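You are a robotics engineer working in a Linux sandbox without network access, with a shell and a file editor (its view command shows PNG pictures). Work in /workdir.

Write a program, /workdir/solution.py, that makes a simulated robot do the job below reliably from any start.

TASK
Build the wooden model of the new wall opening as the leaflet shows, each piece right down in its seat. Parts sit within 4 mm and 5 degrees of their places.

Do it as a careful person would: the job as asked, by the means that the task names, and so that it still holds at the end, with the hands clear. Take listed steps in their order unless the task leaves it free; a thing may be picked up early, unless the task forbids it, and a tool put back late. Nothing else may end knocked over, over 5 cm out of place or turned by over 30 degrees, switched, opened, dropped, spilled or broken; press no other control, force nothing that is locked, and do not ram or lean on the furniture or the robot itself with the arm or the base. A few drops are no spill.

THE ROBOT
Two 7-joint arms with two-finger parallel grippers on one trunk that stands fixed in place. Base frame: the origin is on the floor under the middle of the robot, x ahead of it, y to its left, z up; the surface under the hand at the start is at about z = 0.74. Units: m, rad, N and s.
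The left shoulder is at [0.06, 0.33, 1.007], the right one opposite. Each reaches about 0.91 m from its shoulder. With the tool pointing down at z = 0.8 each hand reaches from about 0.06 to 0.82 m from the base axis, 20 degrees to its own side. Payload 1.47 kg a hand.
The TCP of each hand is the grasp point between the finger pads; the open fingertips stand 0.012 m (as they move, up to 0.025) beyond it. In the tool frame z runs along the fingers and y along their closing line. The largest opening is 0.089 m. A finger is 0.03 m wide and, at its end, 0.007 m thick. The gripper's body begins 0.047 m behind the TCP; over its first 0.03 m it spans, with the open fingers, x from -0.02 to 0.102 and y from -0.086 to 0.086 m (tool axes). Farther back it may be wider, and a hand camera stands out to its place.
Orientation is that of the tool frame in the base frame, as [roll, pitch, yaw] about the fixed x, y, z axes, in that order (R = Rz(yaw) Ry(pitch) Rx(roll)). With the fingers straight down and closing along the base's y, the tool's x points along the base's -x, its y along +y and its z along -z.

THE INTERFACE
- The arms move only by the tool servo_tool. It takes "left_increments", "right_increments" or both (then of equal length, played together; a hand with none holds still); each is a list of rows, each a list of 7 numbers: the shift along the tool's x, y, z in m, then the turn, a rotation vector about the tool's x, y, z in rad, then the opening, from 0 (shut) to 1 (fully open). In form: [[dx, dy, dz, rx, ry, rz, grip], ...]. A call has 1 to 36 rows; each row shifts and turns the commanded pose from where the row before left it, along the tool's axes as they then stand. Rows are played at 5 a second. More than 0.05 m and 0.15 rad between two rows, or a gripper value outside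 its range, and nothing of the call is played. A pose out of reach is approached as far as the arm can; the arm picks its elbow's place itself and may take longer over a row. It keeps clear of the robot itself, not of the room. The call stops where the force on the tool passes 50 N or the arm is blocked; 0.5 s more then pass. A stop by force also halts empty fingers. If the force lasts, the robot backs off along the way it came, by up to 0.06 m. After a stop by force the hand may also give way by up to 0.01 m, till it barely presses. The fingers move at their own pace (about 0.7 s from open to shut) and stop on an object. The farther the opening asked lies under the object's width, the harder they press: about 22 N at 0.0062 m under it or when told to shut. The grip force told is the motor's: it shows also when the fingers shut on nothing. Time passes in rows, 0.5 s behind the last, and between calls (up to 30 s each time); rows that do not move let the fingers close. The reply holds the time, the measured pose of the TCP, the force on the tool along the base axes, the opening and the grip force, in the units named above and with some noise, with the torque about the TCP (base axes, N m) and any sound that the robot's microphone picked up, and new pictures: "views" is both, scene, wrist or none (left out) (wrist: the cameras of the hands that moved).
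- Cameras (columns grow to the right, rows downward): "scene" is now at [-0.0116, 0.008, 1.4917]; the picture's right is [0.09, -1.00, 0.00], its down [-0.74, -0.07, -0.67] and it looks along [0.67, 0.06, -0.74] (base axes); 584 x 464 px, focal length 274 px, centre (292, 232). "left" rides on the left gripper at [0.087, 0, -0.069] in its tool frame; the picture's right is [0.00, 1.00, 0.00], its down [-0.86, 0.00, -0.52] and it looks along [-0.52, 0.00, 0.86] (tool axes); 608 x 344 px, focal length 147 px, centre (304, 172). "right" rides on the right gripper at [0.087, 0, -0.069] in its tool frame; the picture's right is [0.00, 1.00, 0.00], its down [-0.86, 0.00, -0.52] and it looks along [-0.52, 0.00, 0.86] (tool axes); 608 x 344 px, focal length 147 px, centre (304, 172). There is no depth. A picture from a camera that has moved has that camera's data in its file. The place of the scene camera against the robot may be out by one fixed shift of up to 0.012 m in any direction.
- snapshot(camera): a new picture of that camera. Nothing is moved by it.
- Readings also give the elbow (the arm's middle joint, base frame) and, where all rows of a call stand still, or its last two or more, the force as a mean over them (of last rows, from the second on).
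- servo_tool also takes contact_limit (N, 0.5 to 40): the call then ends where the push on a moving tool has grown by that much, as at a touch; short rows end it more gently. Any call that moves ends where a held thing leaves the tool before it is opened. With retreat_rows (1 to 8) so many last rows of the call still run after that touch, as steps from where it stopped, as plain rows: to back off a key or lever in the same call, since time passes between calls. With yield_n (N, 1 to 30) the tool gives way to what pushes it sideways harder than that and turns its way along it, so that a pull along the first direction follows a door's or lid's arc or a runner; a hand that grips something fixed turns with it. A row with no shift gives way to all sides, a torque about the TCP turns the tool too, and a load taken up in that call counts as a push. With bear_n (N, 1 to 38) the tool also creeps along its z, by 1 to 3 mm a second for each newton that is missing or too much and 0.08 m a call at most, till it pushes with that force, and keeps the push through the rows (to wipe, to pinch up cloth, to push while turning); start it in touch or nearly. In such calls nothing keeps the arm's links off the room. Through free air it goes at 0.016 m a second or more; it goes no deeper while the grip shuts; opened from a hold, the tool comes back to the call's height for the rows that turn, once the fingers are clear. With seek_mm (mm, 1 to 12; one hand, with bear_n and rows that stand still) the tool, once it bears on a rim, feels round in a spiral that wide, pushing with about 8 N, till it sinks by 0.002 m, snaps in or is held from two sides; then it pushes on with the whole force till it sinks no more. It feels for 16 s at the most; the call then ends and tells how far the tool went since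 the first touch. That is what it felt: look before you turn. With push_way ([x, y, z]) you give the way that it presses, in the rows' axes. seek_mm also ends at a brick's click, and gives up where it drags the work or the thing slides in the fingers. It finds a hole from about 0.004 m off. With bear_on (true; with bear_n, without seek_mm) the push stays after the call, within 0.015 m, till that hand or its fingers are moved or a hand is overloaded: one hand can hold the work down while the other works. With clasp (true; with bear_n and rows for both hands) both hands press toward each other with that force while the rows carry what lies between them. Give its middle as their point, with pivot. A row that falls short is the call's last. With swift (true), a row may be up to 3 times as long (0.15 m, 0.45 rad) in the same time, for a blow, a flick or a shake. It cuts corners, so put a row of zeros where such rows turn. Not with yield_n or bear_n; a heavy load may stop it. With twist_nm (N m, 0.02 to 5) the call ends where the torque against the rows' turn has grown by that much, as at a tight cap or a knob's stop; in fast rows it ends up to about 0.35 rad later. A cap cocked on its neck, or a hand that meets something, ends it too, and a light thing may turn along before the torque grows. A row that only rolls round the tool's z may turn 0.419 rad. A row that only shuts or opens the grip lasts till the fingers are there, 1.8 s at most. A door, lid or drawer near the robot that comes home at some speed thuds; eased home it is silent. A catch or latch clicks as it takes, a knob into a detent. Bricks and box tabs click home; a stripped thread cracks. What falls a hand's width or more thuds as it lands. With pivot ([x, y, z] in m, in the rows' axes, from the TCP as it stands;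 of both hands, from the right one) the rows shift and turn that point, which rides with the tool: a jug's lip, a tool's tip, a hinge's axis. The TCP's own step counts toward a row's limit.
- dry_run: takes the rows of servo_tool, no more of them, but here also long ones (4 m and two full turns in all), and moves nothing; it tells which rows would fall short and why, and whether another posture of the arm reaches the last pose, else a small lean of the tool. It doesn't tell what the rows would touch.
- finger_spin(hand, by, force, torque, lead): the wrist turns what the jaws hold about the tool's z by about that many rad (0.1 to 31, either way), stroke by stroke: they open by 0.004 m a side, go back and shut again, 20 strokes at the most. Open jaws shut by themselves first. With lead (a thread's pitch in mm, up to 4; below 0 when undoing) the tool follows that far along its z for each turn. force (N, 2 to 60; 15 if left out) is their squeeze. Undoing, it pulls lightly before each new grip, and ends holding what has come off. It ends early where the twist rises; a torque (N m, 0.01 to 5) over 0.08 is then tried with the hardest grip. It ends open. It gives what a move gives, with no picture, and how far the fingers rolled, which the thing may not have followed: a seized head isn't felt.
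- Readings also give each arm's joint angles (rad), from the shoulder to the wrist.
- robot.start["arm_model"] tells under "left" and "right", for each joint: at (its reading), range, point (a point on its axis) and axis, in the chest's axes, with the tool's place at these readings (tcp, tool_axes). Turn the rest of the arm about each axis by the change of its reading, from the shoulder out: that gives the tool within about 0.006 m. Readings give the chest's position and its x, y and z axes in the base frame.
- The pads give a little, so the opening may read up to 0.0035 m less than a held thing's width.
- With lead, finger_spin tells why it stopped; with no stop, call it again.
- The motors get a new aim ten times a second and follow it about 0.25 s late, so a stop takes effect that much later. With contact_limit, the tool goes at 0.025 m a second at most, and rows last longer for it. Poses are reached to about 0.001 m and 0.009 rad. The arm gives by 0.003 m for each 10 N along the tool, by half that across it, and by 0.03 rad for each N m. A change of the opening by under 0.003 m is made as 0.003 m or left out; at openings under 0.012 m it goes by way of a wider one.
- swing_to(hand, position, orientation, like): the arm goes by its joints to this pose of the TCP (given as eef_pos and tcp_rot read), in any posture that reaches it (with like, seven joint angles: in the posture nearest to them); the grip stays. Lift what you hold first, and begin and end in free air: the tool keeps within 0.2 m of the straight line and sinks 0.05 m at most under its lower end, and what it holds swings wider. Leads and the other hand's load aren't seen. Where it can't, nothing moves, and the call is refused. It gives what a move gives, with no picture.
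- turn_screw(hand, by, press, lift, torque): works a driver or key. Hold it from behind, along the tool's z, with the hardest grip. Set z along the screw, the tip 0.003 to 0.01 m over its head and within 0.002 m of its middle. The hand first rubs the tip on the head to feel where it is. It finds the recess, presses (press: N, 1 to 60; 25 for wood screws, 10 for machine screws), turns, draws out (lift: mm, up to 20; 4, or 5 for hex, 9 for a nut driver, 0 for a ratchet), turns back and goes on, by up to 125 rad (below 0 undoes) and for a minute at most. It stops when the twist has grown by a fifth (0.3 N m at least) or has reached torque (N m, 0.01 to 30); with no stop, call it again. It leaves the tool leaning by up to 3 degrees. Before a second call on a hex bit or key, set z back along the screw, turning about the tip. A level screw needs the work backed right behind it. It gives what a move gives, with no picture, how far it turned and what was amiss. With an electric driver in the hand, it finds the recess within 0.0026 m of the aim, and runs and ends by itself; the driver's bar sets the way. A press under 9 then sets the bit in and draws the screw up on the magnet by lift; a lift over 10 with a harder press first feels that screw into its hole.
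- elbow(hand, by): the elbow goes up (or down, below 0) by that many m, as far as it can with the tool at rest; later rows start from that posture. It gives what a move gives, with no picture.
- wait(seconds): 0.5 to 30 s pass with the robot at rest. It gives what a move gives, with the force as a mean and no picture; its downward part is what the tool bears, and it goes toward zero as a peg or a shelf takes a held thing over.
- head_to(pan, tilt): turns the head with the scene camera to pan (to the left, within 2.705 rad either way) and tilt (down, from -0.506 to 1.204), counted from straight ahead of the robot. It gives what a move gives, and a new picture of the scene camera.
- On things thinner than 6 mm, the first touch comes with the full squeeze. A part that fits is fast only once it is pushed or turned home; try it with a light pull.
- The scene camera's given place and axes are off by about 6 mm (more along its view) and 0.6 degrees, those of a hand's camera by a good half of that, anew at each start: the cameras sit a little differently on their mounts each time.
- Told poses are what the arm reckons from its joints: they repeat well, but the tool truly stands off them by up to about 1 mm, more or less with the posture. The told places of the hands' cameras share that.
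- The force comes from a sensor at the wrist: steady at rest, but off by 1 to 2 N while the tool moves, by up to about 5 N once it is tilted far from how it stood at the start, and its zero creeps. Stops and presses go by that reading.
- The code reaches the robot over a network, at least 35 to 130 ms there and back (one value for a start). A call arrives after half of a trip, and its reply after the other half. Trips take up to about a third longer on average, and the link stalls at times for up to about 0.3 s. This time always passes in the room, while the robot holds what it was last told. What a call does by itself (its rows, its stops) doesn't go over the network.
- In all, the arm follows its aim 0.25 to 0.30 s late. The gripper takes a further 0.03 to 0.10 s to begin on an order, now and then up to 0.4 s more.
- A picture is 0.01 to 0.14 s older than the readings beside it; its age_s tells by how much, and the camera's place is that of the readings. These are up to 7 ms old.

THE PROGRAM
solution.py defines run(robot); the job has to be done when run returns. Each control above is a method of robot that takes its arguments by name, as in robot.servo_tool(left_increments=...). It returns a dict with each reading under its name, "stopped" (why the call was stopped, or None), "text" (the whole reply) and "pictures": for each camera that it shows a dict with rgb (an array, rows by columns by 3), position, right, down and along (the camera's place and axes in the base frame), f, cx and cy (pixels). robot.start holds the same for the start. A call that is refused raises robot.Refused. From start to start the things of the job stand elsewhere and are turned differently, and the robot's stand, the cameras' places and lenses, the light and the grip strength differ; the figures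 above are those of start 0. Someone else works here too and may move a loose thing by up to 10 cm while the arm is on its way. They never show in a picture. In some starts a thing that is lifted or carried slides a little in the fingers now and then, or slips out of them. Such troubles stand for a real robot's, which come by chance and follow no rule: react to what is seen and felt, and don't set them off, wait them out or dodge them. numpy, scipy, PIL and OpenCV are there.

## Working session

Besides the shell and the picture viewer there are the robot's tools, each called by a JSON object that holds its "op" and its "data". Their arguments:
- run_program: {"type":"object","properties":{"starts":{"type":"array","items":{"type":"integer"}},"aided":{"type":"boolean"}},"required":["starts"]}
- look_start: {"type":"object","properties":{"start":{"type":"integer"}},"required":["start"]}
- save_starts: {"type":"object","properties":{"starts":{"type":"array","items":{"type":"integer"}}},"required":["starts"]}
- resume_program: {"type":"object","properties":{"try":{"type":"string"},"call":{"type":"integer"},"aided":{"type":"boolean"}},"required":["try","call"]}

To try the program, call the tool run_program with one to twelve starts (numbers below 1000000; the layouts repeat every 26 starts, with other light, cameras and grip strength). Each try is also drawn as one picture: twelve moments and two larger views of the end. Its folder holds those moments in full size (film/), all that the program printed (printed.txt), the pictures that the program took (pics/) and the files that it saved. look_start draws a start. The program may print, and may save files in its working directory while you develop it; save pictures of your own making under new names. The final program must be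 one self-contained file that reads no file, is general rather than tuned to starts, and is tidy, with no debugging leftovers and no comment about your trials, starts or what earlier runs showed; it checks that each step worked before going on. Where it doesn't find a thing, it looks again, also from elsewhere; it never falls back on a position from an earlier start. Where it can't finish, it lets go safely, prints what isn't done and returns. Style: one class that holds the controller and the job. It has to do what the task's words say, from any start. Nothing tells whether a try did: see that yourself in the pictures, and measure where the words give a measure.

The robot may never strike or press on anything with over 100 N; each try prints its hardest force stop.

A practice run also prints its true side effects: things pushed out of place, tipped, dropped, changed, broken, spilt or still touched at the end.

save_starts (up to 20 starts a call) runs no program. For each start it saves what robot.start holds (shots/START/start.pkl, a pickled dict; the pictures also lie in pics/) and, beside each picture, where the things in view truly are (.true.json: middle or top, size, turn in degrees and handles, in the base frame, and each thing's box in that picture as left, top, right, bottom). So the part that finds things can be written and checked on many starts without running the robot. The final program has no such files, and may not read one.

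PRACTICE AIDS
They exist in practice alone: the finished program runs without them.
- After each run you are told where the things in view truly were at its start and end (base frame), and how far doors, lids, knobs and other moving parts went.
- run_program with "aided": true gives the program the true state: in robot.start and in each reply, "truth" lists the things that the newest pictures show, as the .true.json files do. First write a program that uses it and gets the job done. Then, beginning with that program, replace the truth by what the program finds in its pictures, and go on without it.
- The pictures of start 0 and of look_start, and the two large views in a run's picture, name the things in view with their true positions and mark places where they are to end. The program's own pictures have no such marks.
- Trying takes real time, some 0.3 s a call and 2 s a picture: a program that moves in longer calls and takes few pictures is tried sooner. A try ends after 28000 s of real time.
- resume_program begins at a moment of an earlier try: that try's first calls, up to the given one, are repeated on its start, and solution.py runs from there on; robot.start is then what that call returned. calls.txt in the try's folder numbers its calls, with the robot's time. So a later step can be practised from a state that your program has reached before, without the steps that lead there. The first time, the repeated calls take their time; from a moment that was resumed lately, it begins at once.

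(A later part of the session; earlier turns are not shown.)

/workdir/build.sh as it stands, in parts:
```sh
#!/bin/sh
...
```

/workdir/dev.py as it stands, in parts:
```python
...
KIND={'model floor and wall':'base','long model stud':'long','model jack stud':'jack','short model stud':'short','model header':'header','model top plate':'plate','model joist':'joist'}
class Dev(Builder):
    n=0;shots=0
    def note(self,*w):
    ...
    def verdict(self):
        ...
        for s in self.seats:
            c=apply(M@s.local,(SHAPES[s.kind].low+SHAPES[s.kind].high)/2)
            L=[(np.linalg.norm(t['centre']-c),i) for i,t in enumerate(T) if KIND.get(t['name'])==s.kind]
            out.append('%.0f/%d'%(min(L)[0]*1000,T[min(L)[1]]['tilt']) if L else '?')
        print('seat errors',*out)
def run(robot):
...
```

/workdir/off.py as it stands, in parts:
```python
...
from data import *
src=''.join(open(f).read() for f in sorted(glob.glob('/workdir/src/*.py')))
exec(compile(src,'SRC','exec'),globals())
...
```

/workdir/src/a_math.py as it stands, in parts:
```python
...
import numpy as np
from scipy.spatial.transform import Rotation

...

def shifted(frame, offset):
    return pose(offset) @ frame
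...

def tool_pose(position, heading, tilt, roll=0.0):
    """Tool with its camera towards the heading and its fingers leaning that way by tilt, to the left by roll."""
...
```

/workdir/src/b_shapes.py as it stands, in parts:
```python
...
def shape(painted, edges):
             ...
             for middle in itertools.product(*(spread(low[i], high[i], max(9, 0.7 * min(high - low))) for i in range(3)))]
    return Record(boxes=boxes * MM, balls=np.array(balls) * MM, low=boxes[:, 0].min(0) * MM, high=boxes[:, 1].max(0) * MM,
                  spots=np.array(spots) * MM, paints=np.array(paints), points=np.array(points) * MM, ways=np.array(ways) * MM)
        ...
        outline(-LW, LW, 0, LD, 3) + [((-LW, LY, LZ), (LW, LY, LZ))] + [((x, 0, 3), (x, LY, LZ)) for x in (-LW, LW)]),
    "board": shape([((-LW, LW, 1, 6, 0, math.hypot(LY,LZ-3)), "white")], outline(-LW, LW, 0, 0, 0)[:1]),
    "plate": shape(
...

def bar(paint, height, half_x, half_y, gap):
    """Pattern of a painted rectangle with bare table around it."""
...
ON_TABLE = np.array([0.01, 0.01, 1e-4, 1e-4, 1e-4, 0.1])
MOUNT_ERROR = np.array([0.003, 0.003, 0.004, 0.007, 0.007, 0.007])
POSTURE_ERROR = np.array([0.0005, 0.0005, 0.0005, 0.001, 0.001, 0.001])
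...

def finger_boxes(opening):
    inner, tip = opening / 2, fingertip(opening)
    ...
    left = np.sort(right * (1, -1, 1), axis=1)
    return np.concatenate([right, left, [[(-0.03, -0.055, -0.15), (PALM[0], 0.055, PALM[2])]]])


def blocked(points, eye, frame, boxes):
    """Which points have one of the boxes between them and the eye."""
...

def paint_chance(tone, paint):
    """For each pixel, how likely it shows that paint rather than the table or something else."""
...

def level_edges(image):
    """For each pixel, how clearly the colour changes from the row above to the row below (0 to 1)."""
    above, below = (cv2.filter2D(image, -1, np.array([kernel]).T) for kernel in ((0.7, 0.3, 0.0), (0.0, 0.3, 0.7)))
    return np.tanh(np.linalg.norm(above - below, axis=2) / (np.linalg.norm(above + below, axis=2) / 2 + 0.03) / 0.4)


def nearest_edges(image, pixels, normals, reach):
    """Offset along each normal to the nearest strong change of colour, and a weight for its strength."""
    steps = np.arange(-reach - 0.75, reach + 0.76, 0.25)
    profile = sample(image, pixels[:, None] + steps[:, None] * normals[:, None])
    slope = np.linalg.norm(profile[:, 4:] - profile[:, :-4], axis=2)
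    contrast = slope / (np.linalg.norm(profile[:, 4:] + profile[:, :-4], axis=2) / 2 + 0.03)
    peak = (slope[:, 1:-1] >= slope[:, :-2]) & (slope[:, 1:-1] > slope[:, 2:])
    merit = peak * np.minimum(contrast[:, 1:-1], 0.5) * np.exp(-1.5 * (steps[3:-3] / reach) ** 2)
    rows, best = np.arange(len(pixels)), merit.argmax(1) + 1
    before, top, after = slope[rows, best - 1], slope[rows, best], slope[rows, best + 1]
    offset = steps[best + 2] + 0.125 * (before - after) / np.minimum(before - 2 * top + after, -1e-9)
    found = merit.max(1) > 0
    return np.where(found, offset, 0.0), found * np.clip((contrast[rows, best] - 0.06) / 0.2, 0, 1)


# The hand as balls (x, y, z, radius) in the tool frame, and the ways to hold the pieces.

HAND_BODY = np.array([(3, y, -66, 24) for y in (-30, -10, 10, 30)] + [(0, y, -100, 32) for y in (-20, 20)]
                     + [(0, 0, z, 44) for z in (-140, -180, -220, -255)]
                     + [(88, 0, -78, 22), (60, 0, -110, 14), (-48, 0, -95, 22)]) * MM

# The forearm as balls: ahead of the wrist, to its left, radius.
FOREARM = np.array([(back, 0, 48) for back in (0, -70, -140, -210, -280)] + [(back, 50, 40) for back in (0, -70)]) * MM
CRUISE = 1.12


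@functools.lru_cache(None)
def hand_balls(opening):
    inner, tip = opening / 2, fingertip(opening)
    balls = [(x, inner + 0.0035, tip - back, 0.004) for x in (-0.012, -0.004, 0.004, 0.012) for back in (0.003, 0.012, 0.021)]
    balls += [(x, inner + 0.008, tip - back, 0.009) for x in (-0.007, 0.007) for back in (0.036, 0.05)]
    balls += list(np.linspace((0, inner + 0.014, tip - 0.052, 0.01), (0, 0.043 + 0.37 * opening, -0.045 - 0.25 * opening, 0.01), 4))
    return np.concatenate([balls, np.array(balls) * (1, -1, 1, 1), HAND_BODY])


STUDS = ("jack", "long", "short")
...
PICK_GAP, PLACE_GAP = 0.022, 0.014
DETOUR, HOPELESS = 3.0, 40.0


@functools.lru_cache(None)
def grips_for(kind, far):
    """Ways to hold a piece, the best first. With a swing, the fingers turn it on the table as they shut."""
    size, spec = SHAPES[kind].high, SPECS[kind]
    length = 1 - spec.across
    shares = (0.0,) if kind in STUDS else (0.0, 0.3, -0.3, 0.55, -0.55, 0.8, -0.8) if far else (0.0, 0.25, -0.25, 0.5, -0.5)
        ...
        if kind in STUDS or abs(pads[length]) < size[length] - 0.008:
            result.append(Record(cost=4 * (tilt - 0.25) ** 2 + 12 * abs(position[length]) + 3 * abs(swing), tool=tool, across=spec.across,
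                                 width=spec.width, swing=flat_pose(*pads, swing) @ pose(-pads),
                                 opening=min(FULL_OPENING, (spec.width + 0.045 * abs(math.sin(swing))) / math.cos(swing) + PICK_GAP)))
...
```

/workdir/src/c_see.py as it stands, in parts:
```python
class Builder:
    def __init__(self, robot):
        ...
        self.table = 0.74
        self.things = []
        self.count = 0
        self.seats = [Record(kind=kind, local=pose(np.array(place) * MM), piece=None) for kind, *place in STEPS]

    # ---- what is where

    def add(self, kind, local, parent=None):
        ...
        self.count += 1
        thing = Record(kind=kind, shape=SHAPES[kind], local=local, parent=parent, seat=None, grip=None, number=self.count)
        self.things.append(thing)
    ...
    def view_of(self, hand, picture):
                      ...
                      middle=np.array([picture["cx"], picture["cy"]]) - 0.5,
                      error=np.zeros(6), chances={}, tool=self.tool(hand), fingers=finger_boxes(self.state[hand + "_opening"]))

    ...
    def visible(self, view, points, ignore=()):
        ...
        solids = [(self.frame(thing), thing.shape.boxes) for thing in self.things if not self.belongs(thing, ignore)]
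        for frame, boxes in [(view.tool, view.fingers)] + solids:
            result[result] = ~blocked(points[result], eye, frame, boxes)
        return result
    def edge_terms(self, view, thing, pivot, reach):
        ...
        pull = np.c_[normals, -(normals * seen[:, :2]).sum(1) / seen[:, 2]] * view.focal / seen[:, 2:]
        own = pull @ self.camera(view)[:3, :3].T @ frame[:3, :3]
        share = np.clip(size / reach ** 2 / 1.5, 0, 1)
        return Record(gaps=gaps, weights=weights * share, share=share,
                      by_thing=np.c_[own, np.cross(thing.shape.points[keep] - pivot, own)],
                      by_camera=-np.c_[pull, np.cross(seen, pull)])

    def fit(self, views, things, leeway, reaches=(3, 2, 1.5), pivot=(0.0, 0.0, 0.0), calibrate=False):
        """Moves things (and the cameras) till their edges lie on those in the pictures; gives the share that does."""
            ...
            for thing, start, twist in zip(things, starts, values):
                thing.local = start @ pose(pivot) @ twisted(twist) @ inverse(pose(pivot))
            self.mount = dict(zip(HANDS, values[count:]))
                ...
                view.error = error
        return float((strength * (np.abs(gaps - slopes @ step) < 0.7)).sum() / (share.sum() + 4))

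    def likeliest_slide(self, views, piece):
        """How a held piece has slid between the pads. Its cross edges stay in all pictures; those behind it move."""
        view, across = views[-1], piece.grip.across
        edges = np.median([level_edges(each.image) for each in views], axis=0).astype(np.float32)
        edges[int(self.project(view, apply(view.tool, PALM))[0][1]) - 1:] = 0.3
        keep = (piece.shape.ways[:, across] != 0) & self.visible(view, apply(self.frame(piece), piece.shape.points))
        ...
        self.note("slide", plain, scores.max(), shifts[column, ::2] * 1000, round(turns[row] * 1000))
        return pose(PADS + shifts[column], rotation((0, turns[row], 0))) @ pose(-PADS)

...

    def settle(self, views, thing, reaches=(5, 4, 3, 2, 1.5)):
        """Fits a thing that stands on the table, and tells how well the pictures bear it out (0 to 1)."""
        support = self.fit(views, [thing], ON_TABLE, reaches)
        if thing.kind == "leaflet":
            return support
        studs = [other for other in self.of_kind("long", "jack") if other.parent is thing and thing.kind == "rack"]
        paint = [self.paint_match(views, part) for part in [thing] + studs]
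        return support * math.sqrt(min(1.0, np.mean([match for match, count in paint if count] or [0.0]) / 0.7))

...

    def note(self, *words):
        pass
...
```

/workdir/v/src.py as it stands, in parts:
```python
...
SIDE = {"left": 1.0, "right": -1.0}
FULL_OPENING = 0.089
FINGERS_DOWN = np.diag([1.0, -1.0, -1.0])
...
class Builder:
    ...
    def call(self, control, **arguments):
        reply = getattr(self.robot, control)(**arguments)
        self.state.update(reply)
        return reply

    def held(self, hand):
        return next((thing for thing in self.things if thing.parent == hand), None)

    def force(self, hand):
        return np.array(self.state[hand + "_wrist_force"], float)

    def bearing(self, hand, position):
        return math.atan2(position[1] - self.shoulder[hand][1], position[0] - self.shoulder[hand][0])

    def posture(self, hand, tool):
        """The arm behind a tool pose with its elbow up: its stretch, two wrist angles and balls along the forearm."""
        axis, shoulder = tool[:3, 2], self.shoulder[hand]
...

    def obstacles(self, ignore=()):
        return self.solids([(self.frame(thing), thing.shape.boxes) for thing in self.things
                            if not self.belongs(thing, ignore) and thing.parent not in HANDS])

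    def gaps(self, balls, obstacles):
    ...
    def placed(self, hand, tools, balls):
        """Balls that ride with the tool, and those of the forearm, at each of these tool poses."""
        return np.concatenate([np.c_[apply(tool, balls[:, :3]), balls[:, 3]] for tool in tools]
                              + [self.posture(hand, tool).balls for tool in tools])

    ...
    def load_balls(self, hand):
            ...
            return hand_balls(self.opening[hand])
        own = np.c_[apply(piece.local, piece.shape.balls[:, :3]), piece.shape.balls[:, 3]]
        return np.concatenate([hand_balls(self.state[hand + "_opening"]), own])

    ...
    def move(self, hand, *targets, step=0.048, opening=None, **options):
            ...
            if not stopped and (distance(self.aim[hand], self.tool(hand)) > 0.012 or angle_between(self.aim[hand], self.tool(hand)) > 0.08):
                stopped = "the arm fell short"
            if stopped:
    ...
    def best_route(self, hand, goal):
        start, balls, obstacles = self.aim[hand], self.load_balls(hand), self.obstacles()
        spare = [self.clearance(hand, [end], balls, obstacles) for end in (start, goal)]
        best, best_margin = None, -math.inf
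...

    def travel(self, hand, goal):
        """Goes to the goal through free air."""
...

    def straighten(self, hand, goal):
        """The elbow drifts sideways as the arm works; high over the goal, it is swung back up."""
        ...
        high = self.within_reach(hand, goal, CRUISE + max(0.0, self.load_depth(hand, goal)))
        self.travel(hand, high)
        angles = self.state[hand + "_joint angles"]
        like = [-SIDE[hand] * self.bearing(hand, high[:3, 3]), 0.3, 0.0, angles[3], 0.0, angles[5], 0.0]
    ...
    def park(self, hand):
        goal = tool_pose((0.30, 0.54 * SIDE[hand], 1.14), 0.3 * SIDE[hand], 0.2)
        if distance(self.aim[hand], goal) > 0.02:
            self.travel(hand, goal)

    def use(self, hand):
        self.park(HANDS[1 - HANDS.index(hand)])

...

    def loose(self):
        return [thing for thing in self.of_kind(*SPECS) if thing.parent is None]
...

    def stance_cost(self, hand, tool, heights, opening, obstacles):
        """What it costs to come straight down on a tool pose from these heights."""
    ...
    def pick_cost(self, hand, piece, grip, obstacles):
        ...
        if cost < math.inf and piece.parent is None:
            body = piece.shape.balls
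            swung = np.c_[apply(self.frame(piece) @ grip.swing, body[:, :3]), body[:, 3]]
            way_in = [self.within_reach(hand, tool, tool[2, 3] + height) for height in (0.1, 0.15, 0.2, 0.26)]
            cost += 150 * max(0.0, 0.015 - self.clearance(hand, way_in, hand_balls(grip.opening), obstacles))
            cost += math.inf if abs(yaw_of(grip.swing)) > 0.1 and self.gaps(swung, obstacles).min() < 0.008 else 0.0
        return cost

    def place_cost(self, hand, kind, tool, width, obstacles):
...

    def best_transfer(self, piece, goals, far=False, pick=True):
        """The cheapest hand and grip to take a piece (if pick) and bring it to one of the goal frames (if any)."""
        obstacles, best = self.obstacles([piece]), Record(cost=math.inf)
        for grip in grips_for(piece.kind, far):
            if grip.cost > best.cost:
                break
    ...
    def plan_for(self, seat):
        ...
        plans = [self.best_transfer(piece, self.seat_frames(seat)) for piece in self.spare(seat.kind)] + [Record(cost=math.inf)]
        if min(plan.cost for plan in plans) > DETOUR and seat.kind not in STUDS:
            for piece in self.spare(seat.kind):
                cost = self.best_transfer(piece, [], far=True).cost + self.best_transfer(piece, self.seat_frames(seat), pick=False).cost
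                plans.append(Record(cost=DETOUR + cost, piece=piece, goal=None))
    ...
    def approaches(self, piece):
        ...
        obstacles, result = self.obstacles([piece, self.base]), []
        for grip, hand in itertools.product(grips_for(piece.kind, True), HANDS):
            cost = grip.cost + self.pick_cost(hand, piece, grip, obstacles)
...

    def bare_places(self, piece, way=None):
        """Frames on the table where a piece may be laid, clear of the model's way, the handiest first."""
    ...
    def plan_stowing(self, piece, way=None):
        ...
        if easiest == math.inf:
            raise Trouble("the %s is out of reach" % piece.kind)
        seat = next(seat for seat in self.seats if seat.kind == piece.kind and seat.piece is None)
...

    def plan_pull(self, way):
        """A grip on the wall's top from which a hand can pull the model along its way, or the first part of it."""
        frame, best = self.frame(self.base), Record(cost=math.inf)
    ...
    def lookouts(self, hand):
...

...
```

```bash
cd /workdir && export OMP_NUM_THREADS=1 OPENBLAS_NUM_THREADS=1 && cat > t15.py <<'EOF'
from zoom import *
for r in sorted(glob.glob('runs/017*')):
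  out=[];first=False
  for l in open(f'{r}/log.txt'):
    if ' shut ' in l: first=True
    if ' grip ' in l and first:
        first=False;n=int(l.split()[0]);b,v=load(f'{r}/look{n:04d}.pkl');N=[];b.note=lambda *w:N.append(w);h=b.held(v.hand)
        if h.kind!='joist': continue
        c=apply(b.frame(h),(0,0,.011));T=[t for t in b.state['truth'] if 'joist' in t['name'] and np.linalg.norm(t['centre']-c)<.02]
        # rows of the two ends along the centre line
        E=level_edges(v.image);o=''
        ends=apply(b.frame(h),[(0,63.8e-3,.0212),(0,-63.8e-3,.0212)]);U=b.project(v,ends)[0];U=U[np.argsort(U[:,1])]
        u=U[1].round().astype(int);pr=E[u[1]-12:u[1]+13,u[0]-2:u[0]+3].mean(1);body=b.project(v,apply(v.tool,PALM))[0][1]
        k=np.arange(u[1]-12,u[1]+13)[:len(pr)];pr=pr*(k<body);d=k[pr.argmax()]-U[1,1]
        out.append('%d:%+.0fpx t%.1f %s'%(n,d,math.acos(-v.tool[2,2]),'T%d z%+.1f'%(T[0]['tilt'],(T[0]['centre'][2]-c[2])*1000) if T else ''))
  print(r[9:],' | '.join(out))
EOF
python t15.py
```

```text
start0 44:+1px t0.2 T0 z-0.3 | 256:+1px t0.2 T0 z+0.4 | 268:+0px t0.2  | 285:+1px t0.2 T0 z+0.1 | 321:+2px t0.2 T0 z+0.7 | 337:-0px t0.2  | 359:-0px t0.7 T0 z-0.1
start1 35:+1px t0.2 T1 z-0.2 | 227:+2px t0.3  | 241:-5px t0.5 T0 z+0.2 | 258:+0px t0.4 T0 z+0.1 | 272:+1px t0.3 T0 z+0.1 | 286:+2px t0.3  | 301:+1px t0.2 T0 z+0.3 | 316:+2px t0.2 T0 z-0.0
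start10 44:+1px t0.1 T0 z+0.3 | 62:-1px t0.2  | 273:+2px t0.2 T0 z-0.5 | 501:+2px t0.1 T0 z-0.2
start11 45:+1px t0.2 T0 z-0.1 | 65:+2px t0.2 T0 z+0.3 | 253:-11px t0.5 T0 z-0.1 | 274:-12px t0.6 T0 z-0.1 | 290:-12px t0.5 T0 z-0.5 | 305:-1px t0.7 T0 z+0.4 | 321:+0px t0.3  | 350:+1px t0.2  | 365:+2px t0.3 
start14 44:+1px t0.2  | 58:+3px t0.1  | 245:+4px t0.3 T1 z+0.3 | 262:+0px t0.4 T0 z-0.7 | 276:+2px t0.3 
start19 262:+0px t0.2 T1 z-0.1 | 299:+7px t0.3  | 378:+1px t0.3 T0 z+0.1 | 391:-1px t0.3 T0 z-0.1 | 412:-8px t0.5 T0 z-0.4 | 485:+2px t0.5 
start2 
start5 47:+1px t0.2  | 86:-9px t0.8 T1 z+0.5 | 728:+1px t0.2 T0 z+0.4 | 755:+1px t0.2 T0 z+0.5 | 770:+7px t0.2  | 792:+1px t0.2  | 822:+8px t0.2 T0 z+0.3 | 894:+6px t0.1 T0 z-0.5
start7 
start9 68:-10px t0.5 T0 z-0.0 | 310:+2px t0.2  | 325:+1px t0.2 T1 z-0.0 | 345:+1px t0.2 T0 z-0.0 | 363:+2px t0.2 T1 z+0.6
```

```bash
cd /workdir
mkdir -p bak017 && cp src/*.py bak017/ && python - <<'EOF'
def sub(p,a,b):
    s=open(p).read();assert a in s,(p,a);open(p,'w').write(s.replace(a,b))
def cut(p,a,b,new):
    s=open(p).read();i=s.index(a);j=s.index(b,i) if b else len(s);open(p,'w').write(s[:i]+new+s[j:])
p='src/a_math.py'
sub(p,'from scipy.spatial.transform import Rotation','from scipy.ndimage import map_coordinates, uniform_filter1d\nfrom scipy.spatial.transform import Rotation')
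sub(p,'def shifted(','''def turned(point, vector):
    """A turn about a point."""
    return pose(point, rotation(vector)) @ pose(-np.asarray(point))


def shifted(''')
sub(p,'def tool_pose(','''def alignment(start, end):
    """The smallest turn, as a rotation vector, that lays one unit vector along the line of another."""
    axis = np.cross(start, end) * math.copysign(1.0, start @ end)
    size = max(np.linalg.norm(axis), 1e-9)
    return axis / size * math.asin(min(1.0, size))


def tool_pose(''')
p='src/b_shapes.py'
cut(p,'    return Record(boxes=boxes * MM','LW, LD','''    low, high = boxes[:, 0].min(0) * MM, boxes[:, 1].max(0) * MM
    return Record(boxes=boxes * MM, coats=[paint for _, paint in painted], balls=np.array(balls) * MM,
                  corners=np.array([corner for box in boxes for corner in itertools.product(*box.T)]) * MM,
                  high=high, size=high - low, middle=(low + high) / 2, along=int(np.argmax(high - low)),
                  spots=np.array(spots) * MM, paints=np.array(paints), points=np.array(points) * MM, ways=np.array(ways) * MM)


def stud_shape(length, paint):
    edges = uprights(-5, 5, -9, 9, 6, length - 6) + outline(-3.5, 3.5, -7.5, 7.5, 0) + outline(-3.5, 3.5, -7.5, 7.5, length)
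    return shape([((-5, 5, -9, 9, 4, length - 4), paint), ((-3.5, 3.5, -7.5, 7.5, 0, length), paint)],
                 edges + outline(-5, 5, -9, 9, 5)[::2])


''')
cut(p,'def blocked(','def paint_chance','''def meetings(starts, ways, frame, boxes):
    """For each ray and box, after how much of its way the ray is in the box; infinite if never."""
    back = inverse(frame)
    starts, ways = apply(back, starts)[..., None, :], (ways @ back[:3, :3].T)[:, None]
    ways = np.where(np.abs(ways) < 1e-9, 1e-9, ways)
    first, second = (boxes[:, 0] + 2e-4 - starts) / ways, (boxes[:, 1] - 2e-4 - starts) / ways
    enter, leave = np.minimum(first, second).max(2), np.maximum(first, second).min(2)
    return np.where((enter < leave) & (leave > 0), enter, np.inf)


''')
sub(p,'''    return np.concatenate([right, left, [[(-0.03, -0.055, -0.15), (PALM[0], 0.055, PALM[2])]]])''','''    return np.concatenate([right, left, [[(-0.03, -0.055, -0.15), (PALM[0], 0.055, PALM[2])], [(-0.045, -0.045, -0.3), (0.045, 0.045, -0.12)]]])''')
sub(p,'def finger_boxes(','def hand_boxes(')
cut(p,'def level_edges(','def nearest_edges','''def level_edges(image):
    """For each pixel, how clearly the colour changes from row to row there or just beside it (0 to 1)."""
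    change = np.linalg.norm(cv2.filter2D(image, -1, np.array([[0.7], [0.0], [-0.7]])), axis=2)
    level = cv2.dilate(np.linalg.norm(image, axis=2), np.ones((7, 1))) + 0.03
    return np.tanh(change / level / 0.2)


def best_rods(volume, length):
    """The straight rods of that length (in cells) that gather most from a volume, as (share, middle, direction)."""
    chance = np.random.default_rng(0)
    cells = np.argwhere(volume > max(0.1, 0.5 * volume.max())).astype(float)
    if len(cells) < 2:
        return []
    first = cells[chance.integers(len(cells), size=40000)]
    ways = cells[chance.integers(len(cells), size=40000)] - first
    sizes = np.linalg.norm(ways, axis=1)
    keep = np.flatnonzero((sizes > 0.25 * length) & (sizes < length))[:4000]
    first, ways, steps = first[keep], ways[keep] / sizes[keep, None], np.arange(-round(length), round(length) + 1)
    values = map_coordinates(volume, np.moveaxis(first[:, None] + steps[:, None] * ways[:, None], 2, 0), order=1, cval=-1.0)
    shares = uniform_filter1d(values, round(length), axis=1, mode="constant", cval=-1.0)
    middles, shares = first + steps[shares.argmax(1), None] * ways, shares.max(1)
    rods = []
    while len(rods) < 3 and shares.max(initial=0.0) > 0.05:
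        best = shares.argmax()
        rods.append((shares[best], middles[best], ways[best]))
        shares[(np.linalg.norm(middles - middles[best], axis=1) < 0.4 * length) & (np.abs(ways @ ways[best]) > 0.9)] = 0.0
    return rods


''')
sub(p,'''def bar(paint,''','''# The paints that a piece of each paint can't be told from.
LOOKALIKES = {"wood": ("wood", "yellow"), "yellow": ("wood", "yellow"), "orange": ("orange", "floor", "red"), "red": ("red", "orange")}


def bar(paint,''')
sub(p,'MOUNT_ERROR =','ANYHOW = np.array([0.005, 0.005, 0.005, 0.1, 0.1, 0.1])\nMOUNT_ERROR =')
sub(p,'''@functools.lru_cache(None)
def grips_for(''','''@functools.lru_cache(None)
def symmetries(kind):
    """The turns after which a piece looks and fits the same."""
    axes = [] if kind == "plate" else np.eye(3)[2:] if kind == "header" else np.eye(3)
    return [np.eye(4)] + [turned(SHAPES[kind].middle, math.pi * axis) for axis in axes]


@functools.lru_cache(None)
def grips_for(''')
sub(p,'''tool=tool, across=spec.across,
                                 width=spec.width, swing=flat_pose(*pads, swing) @ pose(-pads),''','''tool=tool, proper=True,
                                 width=spec.width, swing=turned(pads, (0.0, 0.0, swing)),''')
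sub(p,'''    size, spec = SHAPES[kind].high, SPECS[kind]
''','''    size, spec = SHAPES[kind].high, SPECS[kind]
''')
p='src/c_see.py'
sub(p,'''        self.things = []
''','''        self.things = []
        self.base = self.rack = None
        self.clutter = np.zeros((0, 2))
        self.last_seen = None
        self.tried = []
''')
sub(p,'seat=None, grip=None,','seat=None, proper=True,')
sub(p,'''                      error=np.zeros(6), chances={}, tool=self.tool(hand), fingers=finger_boxes(self.state[hand + "_opening"]))''','''                      error=np.zeros(6), chances={}, tool=self.tool(hand), hands=[self.hand_solid(each) for each in HANDS])

    def hand_solid(self, hand):
        return self.tool(hand), hand_boxes(self.state[hand + "_opening"])''')
sub(p,'''        for frame, boxes in [(view.tool, view.fingers)] + solids:
            result[result] = ~blocked(points[result], eye, frame, boxes)''','''        for frame, boxes in view.hands + solids:
            result[result] = (meetings(points[result], eye - points[result], frame, boxes) >= 1).all(1)''')
sub(p,'''        own = pull @ self.camera(view)[:3, :3].T @ frame[:3, :3]
''','''        own = pull @ self.camera(view)[:3, :3].T @ (frame @ pivot)[:3, :3]
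''')
sub(p,'np.cross(thing.shape.points[keep] - pivot, own)','np.cross(apply(inverse(pivot), thing.shape.points[keep]), own)')
sub(p,'pivot=(0.0, 0.0, 0.0), calibrate=False','pivot=np.eye(4), calibrate=False')
sub(p,'start @ pose(pivot) @ twisted(twist) @ inverse(pose(pivot))','start @ pivot @ twisted(twist) @ inverse(pivot)')
sub(p,'''        return float((strength * (np.abs(gaps - slopes @ step) < 0.7)).sum() / (share.sum() + 4))''','''        self.in_sight = float(share.sum())
        return float((strength * (np.abs(gaps - slopes @ step) < 0.7)).sum() / (self.in_sight + 4))''')
sub(p,'''        view, across = views[-1], piece.grip.across
''','''        view, across = views[-1], SPECS[piece.kind].across
''')
sub(p,'''[0][1]) - 1:] = 0.3''','''[0][1]) - 1:] = 0.5''')
sub(p,'''        return pose(PADS + shifts[column], rotation((0, turns[row], 0))) @ pose(-PADS)''','''        return pose(shifts[column]) @ turned(PADS, (0, turns[row], 0))''')
cut(p,'    def settle(','        if thing.kind == "leaflet":\n            return support','''    def settle(self, views, thing, reaches=(5, 4, 3, 2, 1.5), leeway=ON_TABLE):
        """Fits a thing that rests on something, and tells how well the pictures bear it out (0 to 1)."""
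        support = self.fit(views, [thing], leeway, reaches, pose(thing.shape.middle, self.frame(thing)[:3, :3].T))
''')
sub(p,'''    def note(self''','''    def scenery(self, view):
        """What the known things put into a picture of half its size: depth and paint."""
        rows, columns = np.mgrid[0.5:view.image.shape[0]:2, 0.5:view.image.shape[1]:2]
        camera = self.camera(view)
        rays = np.c_[(np.c_[columns.ravel(), rows.ravel()] - view.middle) / view.focal, np.ones(rows.size)] @ camera[:3, :3].T
        solids = view.hands + [(self.frame(thing), thing.shape.boxes) for thing in self.things]
        coats = ["hand"] * sum(len(boxes) for _, boxes in view.hands) + [coat for thing in self.things for coat in thing.shape.coats]
        depths = np.concatenate([meetings(camera[:3, 3], rays, frame, boxes) for frame, boxes in solids], axis=1)
        depth = depths.min(1).reshape(rows.shape)
        return depth, np.where(depth < np.inf, np.array(coats)[depths.argmin(1)].reshape(rows.shape), "table")

    def traces(self, view, kind, points):
        """How much a picture speaks for (1) or against (-1) an unknown piece at these points, and which it sees."""
        paints = set(SHAPES[kind].coats)
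        depth, coats = self.scenery(view)
        alike = np.isin(coats, ["print", "hand"] + [name for paint in paints for name in LOOKALIKES[paint]])
        alike = cv2.resize(cv2.dilate(alike.astype(np.float32), np.ones((3, 3))), view.image.shape[1::-1])
        evidence = np.minimum(2 * np.max([self.chance(view, paint) for paint in paints], axis=0) - 1, 1 - alike)
        pixels, seen = self.project(view, points)
        column, row = np.moveaxis(np.clip(pixels.round(), 0, np.array(view.image.shape[1::-1]) - 1).astype(int), -1, 0)
        sees = (np.abs(pixels - np.stack([column, row], axis=-1)) < 1).all(-1) & (seen[..., 2] < depth[row // 2, column // 2])
        return cv2.blur(evidence, (2, 2))[row, column] * sees, sees

    def rods(self, views, kind, area):
        """Poses in space along which the pictures show the paint of a piece that isn't known."""
        outer, pitch = SHAPES[kind], 0.006
        grid = np.moveaxis(np.mgrid[area[0]:area[1]:pitch, area[2]:area[3]:pitch, self.table:self.table + 0.28:pitch], 0, -1)
        evidence, count = np.sum([self.traces(view, kind, grid) for view in views], axis=0)
        for share, middle, way in best_rods(evidence / (count + 1), outer.size.max() / pitch):
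            self.note("rod", share, grid[0, 0, 0] + pitch * middle, way)
            across = np.cross((0.0, 0.0, 1.0), way) + (0.0, 1e-6, 0.0)
            across /= np.linalg.norm(across)
            axes = np.roll(np.c_[way, across, np.cross(way, across)], outer.along, axis=1)
            yield pose(grid[0, 0, 0] + pitch * middle, axes) @ pose(-outer.middle)

    def rest(self, piece):
        """Turns a piece's frame the right way up where its symmetry allows, and lays it level if it is on the table."""
        frame = max((self.frame(piece) @ turn for turn in symmetries(piece.kind)), key=lambda each: each[2, 2])
        corners = apply(frame, piece.shape.corners)
        middle, low = apply(frame, piece.shape.middle), corners[:, 2].min() - self.table
        axis = frame[:3, np.abs(frame[2, :3]).argmax()]
        flat = turned(middle, alignment(axis, np.array([0.0, 0.0, 1.0]))) @ frame
        if low < 0.004 and abs(axis[2]) > 0.9 and np.abs(apply(flat, piece.shape.corners) - corners).max() < 0.005:
            frame = raised(flat, self.table - piece.shape.size[np.abs(frame[2, :3]).argmax()] / 2 * -1 - middle[2])
        self.attach(piece, None, frame)

    def locate(self, views, kind, area):
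        """Adds a piece that may lie or lean in any way, if the pictures show one that isn't known yet."""
        outer = SHAPES[kind]
        along, cross = np.eye(3)[outer.along], np.eye(3)[outer.along - 1]
        rolls = np.arange(0, math.pi * (1 + (kind in ("header", "plate"))), math.pi / 4)
        ends = [np.eye(4), turned(outer.middle, math.pi * cross)][:1 + (kind == "plate")]
        frames = [rod @ pose(-0.2 * np.sort(outer.size)[1] * rod[2, :3]) @ end @ turned(outer.middle, roll * along)
                  for rod in self.rods(views, kind, area) for roll in rolls for end in ends]
        frames += [self.frame(self.rack) @ pose((x * MM, y * MM, RACK_DEPTH)) for stud, x, y in RACK_SLOTS if stud == kind]
        frames += [self.seat_frame(seat) for seat in self.seats if seat.kind == kind and seat.piece is None][:1]
        frames = [frame for frame in frames if all(distance(frame, self.frame(other)) > 0.008 for other in self.of_kind(kind))]
        piece, fits = self.add(kind, np.eye(4)), []
        for frame in frames:
            self.attach(piece, None, frame)
            self.settle(views, piece, (3, 2), ANYHOW)
            self.rest(piece)
            quality = self.settle(views, piece, (2, 1.5))
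            fits.append(((quality - 0.4) * self.in_sight, quality, piece.local))
        merit, quality, piece.local = max(fits, key=lambda entry: entry[0], default=(0.0, 0.0, piece.local))
        self.note("locate", kind, merit, quality, apply(self.frame(piece), outer.middle), piece.local[2, :3])
        if quality > 0.5 and merit > 5:
            return piece
        self.forget(piece)
        return None

    def note(self''')
sub('src/c_see.py','self.table - piece.shape.size[np.abs(frame[2, :3]).argmax()] / 2 * -1 - middle[2]','self.table + np.ptp(apply(flat, piece.shape.corners)[:, 2]) / 2 - middle[2]')
p='src/b_shapes.py'
sub(p,'''[((-LW, LW, 1, 6, 0, math.hypot(LY,LZ-3)), "white")]''','''[((-LW, LW, 1, 6, 0, math.hypot(LY, LZ - 3)), "print")]''')
EOF
grep -n "\.grip\b\|\.grip\.\|shape.low\|fingers" src/*.py dev.py | grep -v '"""\|#' | cut -c1-170
```

```text
src/d_move.py:111:    def set_fingers(self, hand, opening):
src/f_job.py:77:        hand, piece, grip = plan.hand, plan.piece, plan.grip
src/f_job.py:91:            raise Trouble("the fingers met something")
src/f_job.py:93:        self.set_fingers(hand, 0.0)
src/f_job.py:96:            raise Trouble("the fingers missed the %s" % piece.kind)
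src/f_job.py:111:        piece.parent, piece.local, piece.grip = hand, local, grip
src/f_job.py:119:        leeway[piece.grip.across], leeway[3 + piece.grip.across] = 3e-4, 0.005 if piece.kind in STUDS else 0.01
src/f_job.py:156:        self.set_fingers(hand, piece.grip.width + PLACE_GAP)
src/f_job.py:177:        self.note("pull", hand, plan.cost, plan.grip[:3, 3], plan.roll, plan.stroke[-1])
src/f_job.py:180:        hover = raised(self.frame(self.base) @ plan.grip, 0.065)
src/f_job.py:184:        if self.move(hand, self.frame(self.base) @ plan.grip, step=0.005, contact_limit=6):
src/f_job.py:185:            raise Trouble("the fingers met the wall")
src/f_job.py:187:        self.set_fingers(hand, 0.0)
src/f_job.py:196:        self.set_fingers(hand, 0.06)
src/f_job.py:229:            hand, piece.kind, frame @ inverse(piece.local), piece.grip.width, obstacles))
dev.py:30:            L=[(np.linalg.norm(apply(self.frame(u),(u.shape.low+u.shape.high)/2)-c),u.number,u) for u in self.of_kind(k)]
dev.py:33:                if d>.0028 or u.parent in HANDS or t['tilt']>1: self.note('   truth',k,u.number,'held' if u.parent in HANDS else '',((c-apply(self.frame(u),(u.s
```

```bash
cd /workdir && cat > ed.py <<'EOF'
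def sub(p,a,b):
    p=p if '.' in p else [f for f in __import__('glob').glob('/workdir/src/'+p+'_*.py')][0]
    s=open(p).read();assert a in s,(p,a);open(p,'w').write(s.replace(a,b))
def cut(p,a,b,new):
    p=p if '.' in p else [f for f in __import__('glob').glob('/workdir/src/'+p+'_*.py')][0]
    s=open(p).read();i=s.index(a);j=s.index(b,i) if b else len(s);open(p,'w').write(s[:i]+new+s[j:])
EOF
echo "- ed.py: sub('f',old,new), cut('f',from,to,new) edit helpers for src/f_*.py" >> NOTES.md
python - <<'EOF'
from ed import *
sub('a','FULL_OPENING =','OTHER = {"left": "right", "right": "left"}\nFULL_OPENING =')
sub('a','def shifted(','''def carried(frame, balls):
    """Balls (x, y, z, radius) that ride with a frame."""
    return np.c_[apply(frame, balls[:, :3]), balls[:, 3]]


def shifted(''')
# ---------------- move
sub('d','''        self.state.update(reply)
        return reply
''','''        self.state.update(reply)
        for hand in HANDS:
            piece = self.held(hand)
            if piece and self.opening[hand] == 0 and self.state[hand + "_opening"] < 0.005:
                self.lose(piece)
                raise Trouble("the %s slipped out of the %s hand" % (piece.kind, hand))
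        return reply

    def lose(self, piece):
        self.last_seen = apply(self.frame(piece), piece.shape.middle)
        if piece.seat:
            piece.seat.piece = None
        self.forget(piece)
''')
sub('d','''    def obstacles(self, ignore=()):
        return self.solids([(self.frame(thing), thing.shape.boxes) for thing in self.things
                            if not self.belongs(thing, ignore) and thing.parent not in HANDS])
''','''    def obstacles(self, ignore=(), hands=()):
        """The things that stand about, and these hands with what they hold."""
        return self.solids([(self.frame(thing), thing.shape.boxes) for thing in self.things
                            if not self.belongs(thing, ignore) and (thing.parent not in HANDS or thing.parent in hands)]
                           + [self.hand_solid(hand) for hand in hands])
''')
sub('d','''[np.c_[apply(tool, balls[:, :3]), balls[:, 3]] for tool in tools]
                              + [self.posture(hand, tool).balls for tool in tools])''','''[carried(tool, balls) for tool in tools] + [self.posture(hand, tool).balls for tool in tools])''')
sub('d','''        own = np.c_[apply(piece.local, piece.shape.balls[:, :3]), piece.shape.balls[:, 3]]
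        return np.concatenate([hand_balls(self.state[hand + "_opening"]), own])''','''        return np.concatenate([hand_balls(self.state[hand + "_opening"]), carried(piece.local, piece.shape.balls)])''')
sub('d','self.aim[hand], self.load_balls(hand), self.obstacles()\n        spare','self.aim[hand], self.load_balls(hand), self.obstacles(hands=[OTHER[hand]])\n        spare')
sub('d','stopped = "the arm fell short"','stopped = FELL_SHORT')
sub('b','DETOUR, HOPELESS = 3.0, 40.0\n','DETOUR, HOPELESS = 3.0, 40.0\nFELL_SHORT = "the arm fell short"\nMEETING_PLACES = [flat_pose(x, 0.0, z, yaw) for z in (1.02, 1.12, 1.22) for x in (0.45, 0.35) for yaw in (0.0, 0.5, -0.5)]\n')
cut('d','    def travel(','    def straighten(','''    def travel(self, hand, goal, slack=0.0):
        """Goes to the goal through free air; where the arm falls short by more than the slack, it tries anew."""
        for _ in range(3):
            stopped = self.move(hand, *self.best_route(hand, goal))
            if not stopped or (stopped == FELL_SHORT and distance(self.tool(hand), goal) < slack):
                return
            if stopped != FELL_SHORT:
                break
        raise Trouble("the %s hand was stopped on its way: %s" % (hand, stopped))

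''')
sub('d','''        self.travel(hand, high)
        angles''','''        self.travel(hand, high, slack=0.05)
        angles''')
sub('d','''        if distance(self.aim[hand], goal) > 0.02:
            self.travel(hand, goal)''','''        if distance(self.aim[hand], goal) > 0.06:
            self.travel(hand, goal, slack=0.06)''')
sub('d','self.park(HANDS[1 - HANDS.index(hand)])','self.park(OTHER[hand])')
# ---------------- plan
cut('e','    def loose(','    def stance_cost(','''    def next_seat(self, kind):
        return next((seat for seat in self.seats if seat.kind == kind and seat.piece is None), None)

    def loose(self):
        return [thing for thing in self.of_kind(*SPECS) if thing.parent is None]

    def spare(self, kind):
        return [piece for piece in self.of_kind(kind) if piece.seat is None]

    def stray(self, piece):
        """Whether a piece lies askew or on a wrong face."""
        return piece.parent is None and piece.local[2, 2] < 0.97

    def stray_grips(self, piece):
        """Ways to take a stray piece: the fingers shut level, across its length, and come as low as they can."""
        frame, outer, obstacles = self.frame(piece), piece.shape, self.obstacles([piece])
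        axis, body, result = frame[:3, outer.along], self.solids([(frame, outer.boxes)]), []
        for flip, share, tilt in itertools.product((0, 1), np.linspace(-1, 1, 9), (-0.25, 0.0, 0.25, 0.5, 0.75)):
            along = share * (outer.size[outer.along] / 2 - 0.004)
            point = apply(frame, outer.middle) + along * axis
            tool = tool_pose(point, math.atan2(axis[1], axis[0]) + flip * math.pi, tilt)
            sides = apply(inverse(tool), apply(frame, outer.corners))[:, 1]
            width = round(float(np.ptp(sides)), 3)
            tool = tool @ pose((0.0, (sides.max() + sides.min()) / 2, -fingertip(width)))
            opening = width + PICK_GAP * 0.75
            for depth in np.arange(0.012, -0.016 * abs(math.sin(tilt)), -0.0015):
                balls = carried(raised(tool, -depth), hand_balls(opening))
                if min(self.gaps(balls, obstacles).min(), (balls[:, 2] - balls[:, 3]).min() - self.table) > 0.0021:
                    if min(self.gaps(carried(raised(tool, height), HAND_BODY), body).min() for height in (-depth, 0.04, 0.08)) > 0.004:
                        result.append(Record(cost=100 * (0.012 - depth) + 10 * abs(along) + 2 * (abs(share) == 1), proper=False, width=width,
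                                             tool=inverse(frame) @ raised(tool, -depth), swing=np.eye(4), opening=opening))
                    break
        return sorted(result, key=lambda grip: grip.cost)

    def grips(self, piece, far):
        return self.stray_grips(piece) if self.stray(piece) else grips_for(piece.kind, far)

''')
sub('e','''            body = piece.shape.balls
            swung = np.c_[apply(self.frame(piece) @ grip.swing, body[:, :3]), body[:, 3]]
''','''            swung = carried(self.frame(piece) @ grip.swing, piece.shape.balls)
''')
sub('e','''< 0.008 else 0.0
        return cost
''','''< 0.008 else 0.0
        return cost + 2 * sum(each == hand and np.abs(tried - tool).max() < 0.012 for each, tried in self.tried)
''')
sub('e','''    def best_transfer(''','''    def seating(self, hand, seat, grip, obstacles):
        """The cost and the frame of the better way round to put a piece in a seat, with the tool there on the piece."""
        return min(((self.place_cost(hand, seat.kind, frame @ grip, SPECS[seat.kind].width, obstacles), frame)
                    for frame in self.seat_frames(seat)), key=lambda entry: entry[0])

    def best_transfer(''')
sub('e','for grip in grips_for(piece.kind, far):\n            if grip.cost > best.cost:','for grip in self.grips(piece, far) if pick else grips_for(piece.kind, far):\n            if grip.cost > best.cost or (goals and not grip.proper):')
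sub('e','''        if min(plan.cost for plan in plans) > DETOUR and seat.kind not in STUDS:
            for piece in self.spare(seat.kind):
''','''        for piece in self.spare(seat.kind) if min(plan.cost for plan in plans) > DETOUR else ():
            if seat.kind not in STUDS or self.stray(piece):
''')
sub('e','itertools.product(grips_for(piece.kind, True), HANDS)','itertools.product(self.grips(piece, True), HANDS)')
cut('e','    def bare_places(','    def plan_pull(','''    def bare_places(self, piece, way=None, rest=np.eye(4)):
        """Frames for a piece laid on the table in that rest, clear of the model's way, the handiest first."""
        obstacles, places = self.obstacles([piece]), []
        for x, y, yaw in itertools.product(np.arange(0.27, 0.62, 0.04), np.arange(-0.48, 0.52, 0.04), np.arange(4) * math.pi / 4):
            place = flat_pose(x, y, self.table, yaw)
            balls = carried(place @ rest, piece.shape.balls)
            room = self.gaps(balls, obstacles).min()
            if way is not None:
                room = min(room, self.room_along(way, balls[:, :2]).min() - 0.02)
            if room > 0.035 and np.linalg.norm(balls[::3, None, :2] - self.clutter, axis=2).min(initial=1.0) > 0.04:
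                span = min(abs(np.linalg.norm(place[:2, 3] - self.shoulder[hand][:2]) - 0.42) for hand in HANDS)
                places.append((3 * span + 10 * max(0.0, 0.09 - room) + 0.5 * distance(place, self.frame(piece)), place))
        return [place for _, place in sorted(places, key=lambda entry: entry[0])]

    def plan_stowing(self, piece, way=None):
        """A transfer of a piece to a bare place on the table from which it is easily taken."""
        easiest, seat = self.best_transfer(piece, [], far=True).cost, self.next_seat(piece.kind)
        if easiest == math.inf:
            raise Trouble("the %s is out of reach" % piece.kind)
        parent, here, stand = piece.parent, piece.local, self.base.local
        plans = [Record(cost=math.inf)]
        for frame in self.bare_places(piece, way)[:80]:
            self.attach(piece, None, frame)
            self.base.local = stand if way is None else shifted(stand, way[-1])
            onward = self.best_transfer(piece, self.seat_frames(seat)).cost - self.best_transfer(piece, self.seat_frames(seat), pick=False).cost
            piece.parent, piece.local, self.base.local = parent, here, stand
            if onward < DETOUR - 1:
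                plans.append(self.best_transfer(piece, [frame, frame @ HALF_TURN], far=True))
                plans[-1].cost += onward
                if plans[-1].cost < easiest + 0.7 or len(plans) > 12:
                    break
        best = min(plans, key=lambda plan: plan.cost)
        if best.cost == math.inf:
            raise Trouble("no room on the table for the %s" % piece.kind)
        return best

    def plan_laying(self, hand, piece, way=None):
        """A frame on a bare place, if possible within reach of both hands, to lay a held piece down however it is held."""
        x, _, z = piece.local[:3, piece.shape.along]
        tilt = (math.atan2(z, x) + 0.7) % math.pi - 0.7
        tool = tool_pose((0.0, 0.0, 0.0), 0.0, min(max(tilt, -0.25), 0.9))
        middle, hand_itself = apply(tool @ piece.local, piece.shape.middle), carried(tool, hand_balls(self.state[hand + "_opening"]))
        lowest = min(apply(tool @ piece.local, piece.shape.corners)[:, 2].min(), (hand_itself[:, 2] - hand_itself[:, 3]).min())
        rest, obstacles, options = pose((-middle[0], -middle[1], -lowest)) @ tool @ piece.local, self.obstacles(), []
        for rank, place in enumerate(self.bare_places(piece, way, rest)):
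            for frame in (place @ rest, place @ HALF_TURN @ rest):
                tool = frame @ inverse(piece.local)
                cost = 0.003 * rank + self.stance_cost(hand, tool, (0.0, 0.05, 0.1), self.state[hand + "_opening"] + PICK_GAP, obstacles)
                options.append((cost + min(2.0, self.strain(OTHER[hand], tool)), frame))
        cost, frame = min(options, key=lambda option: option[0], default=(math.inf, None))
        if cost == math.inf:
            raise Trouble("no room on the table for the %s" % piece.kind)
        return frame

    def plan_handover(self, giver, piece, local, width):
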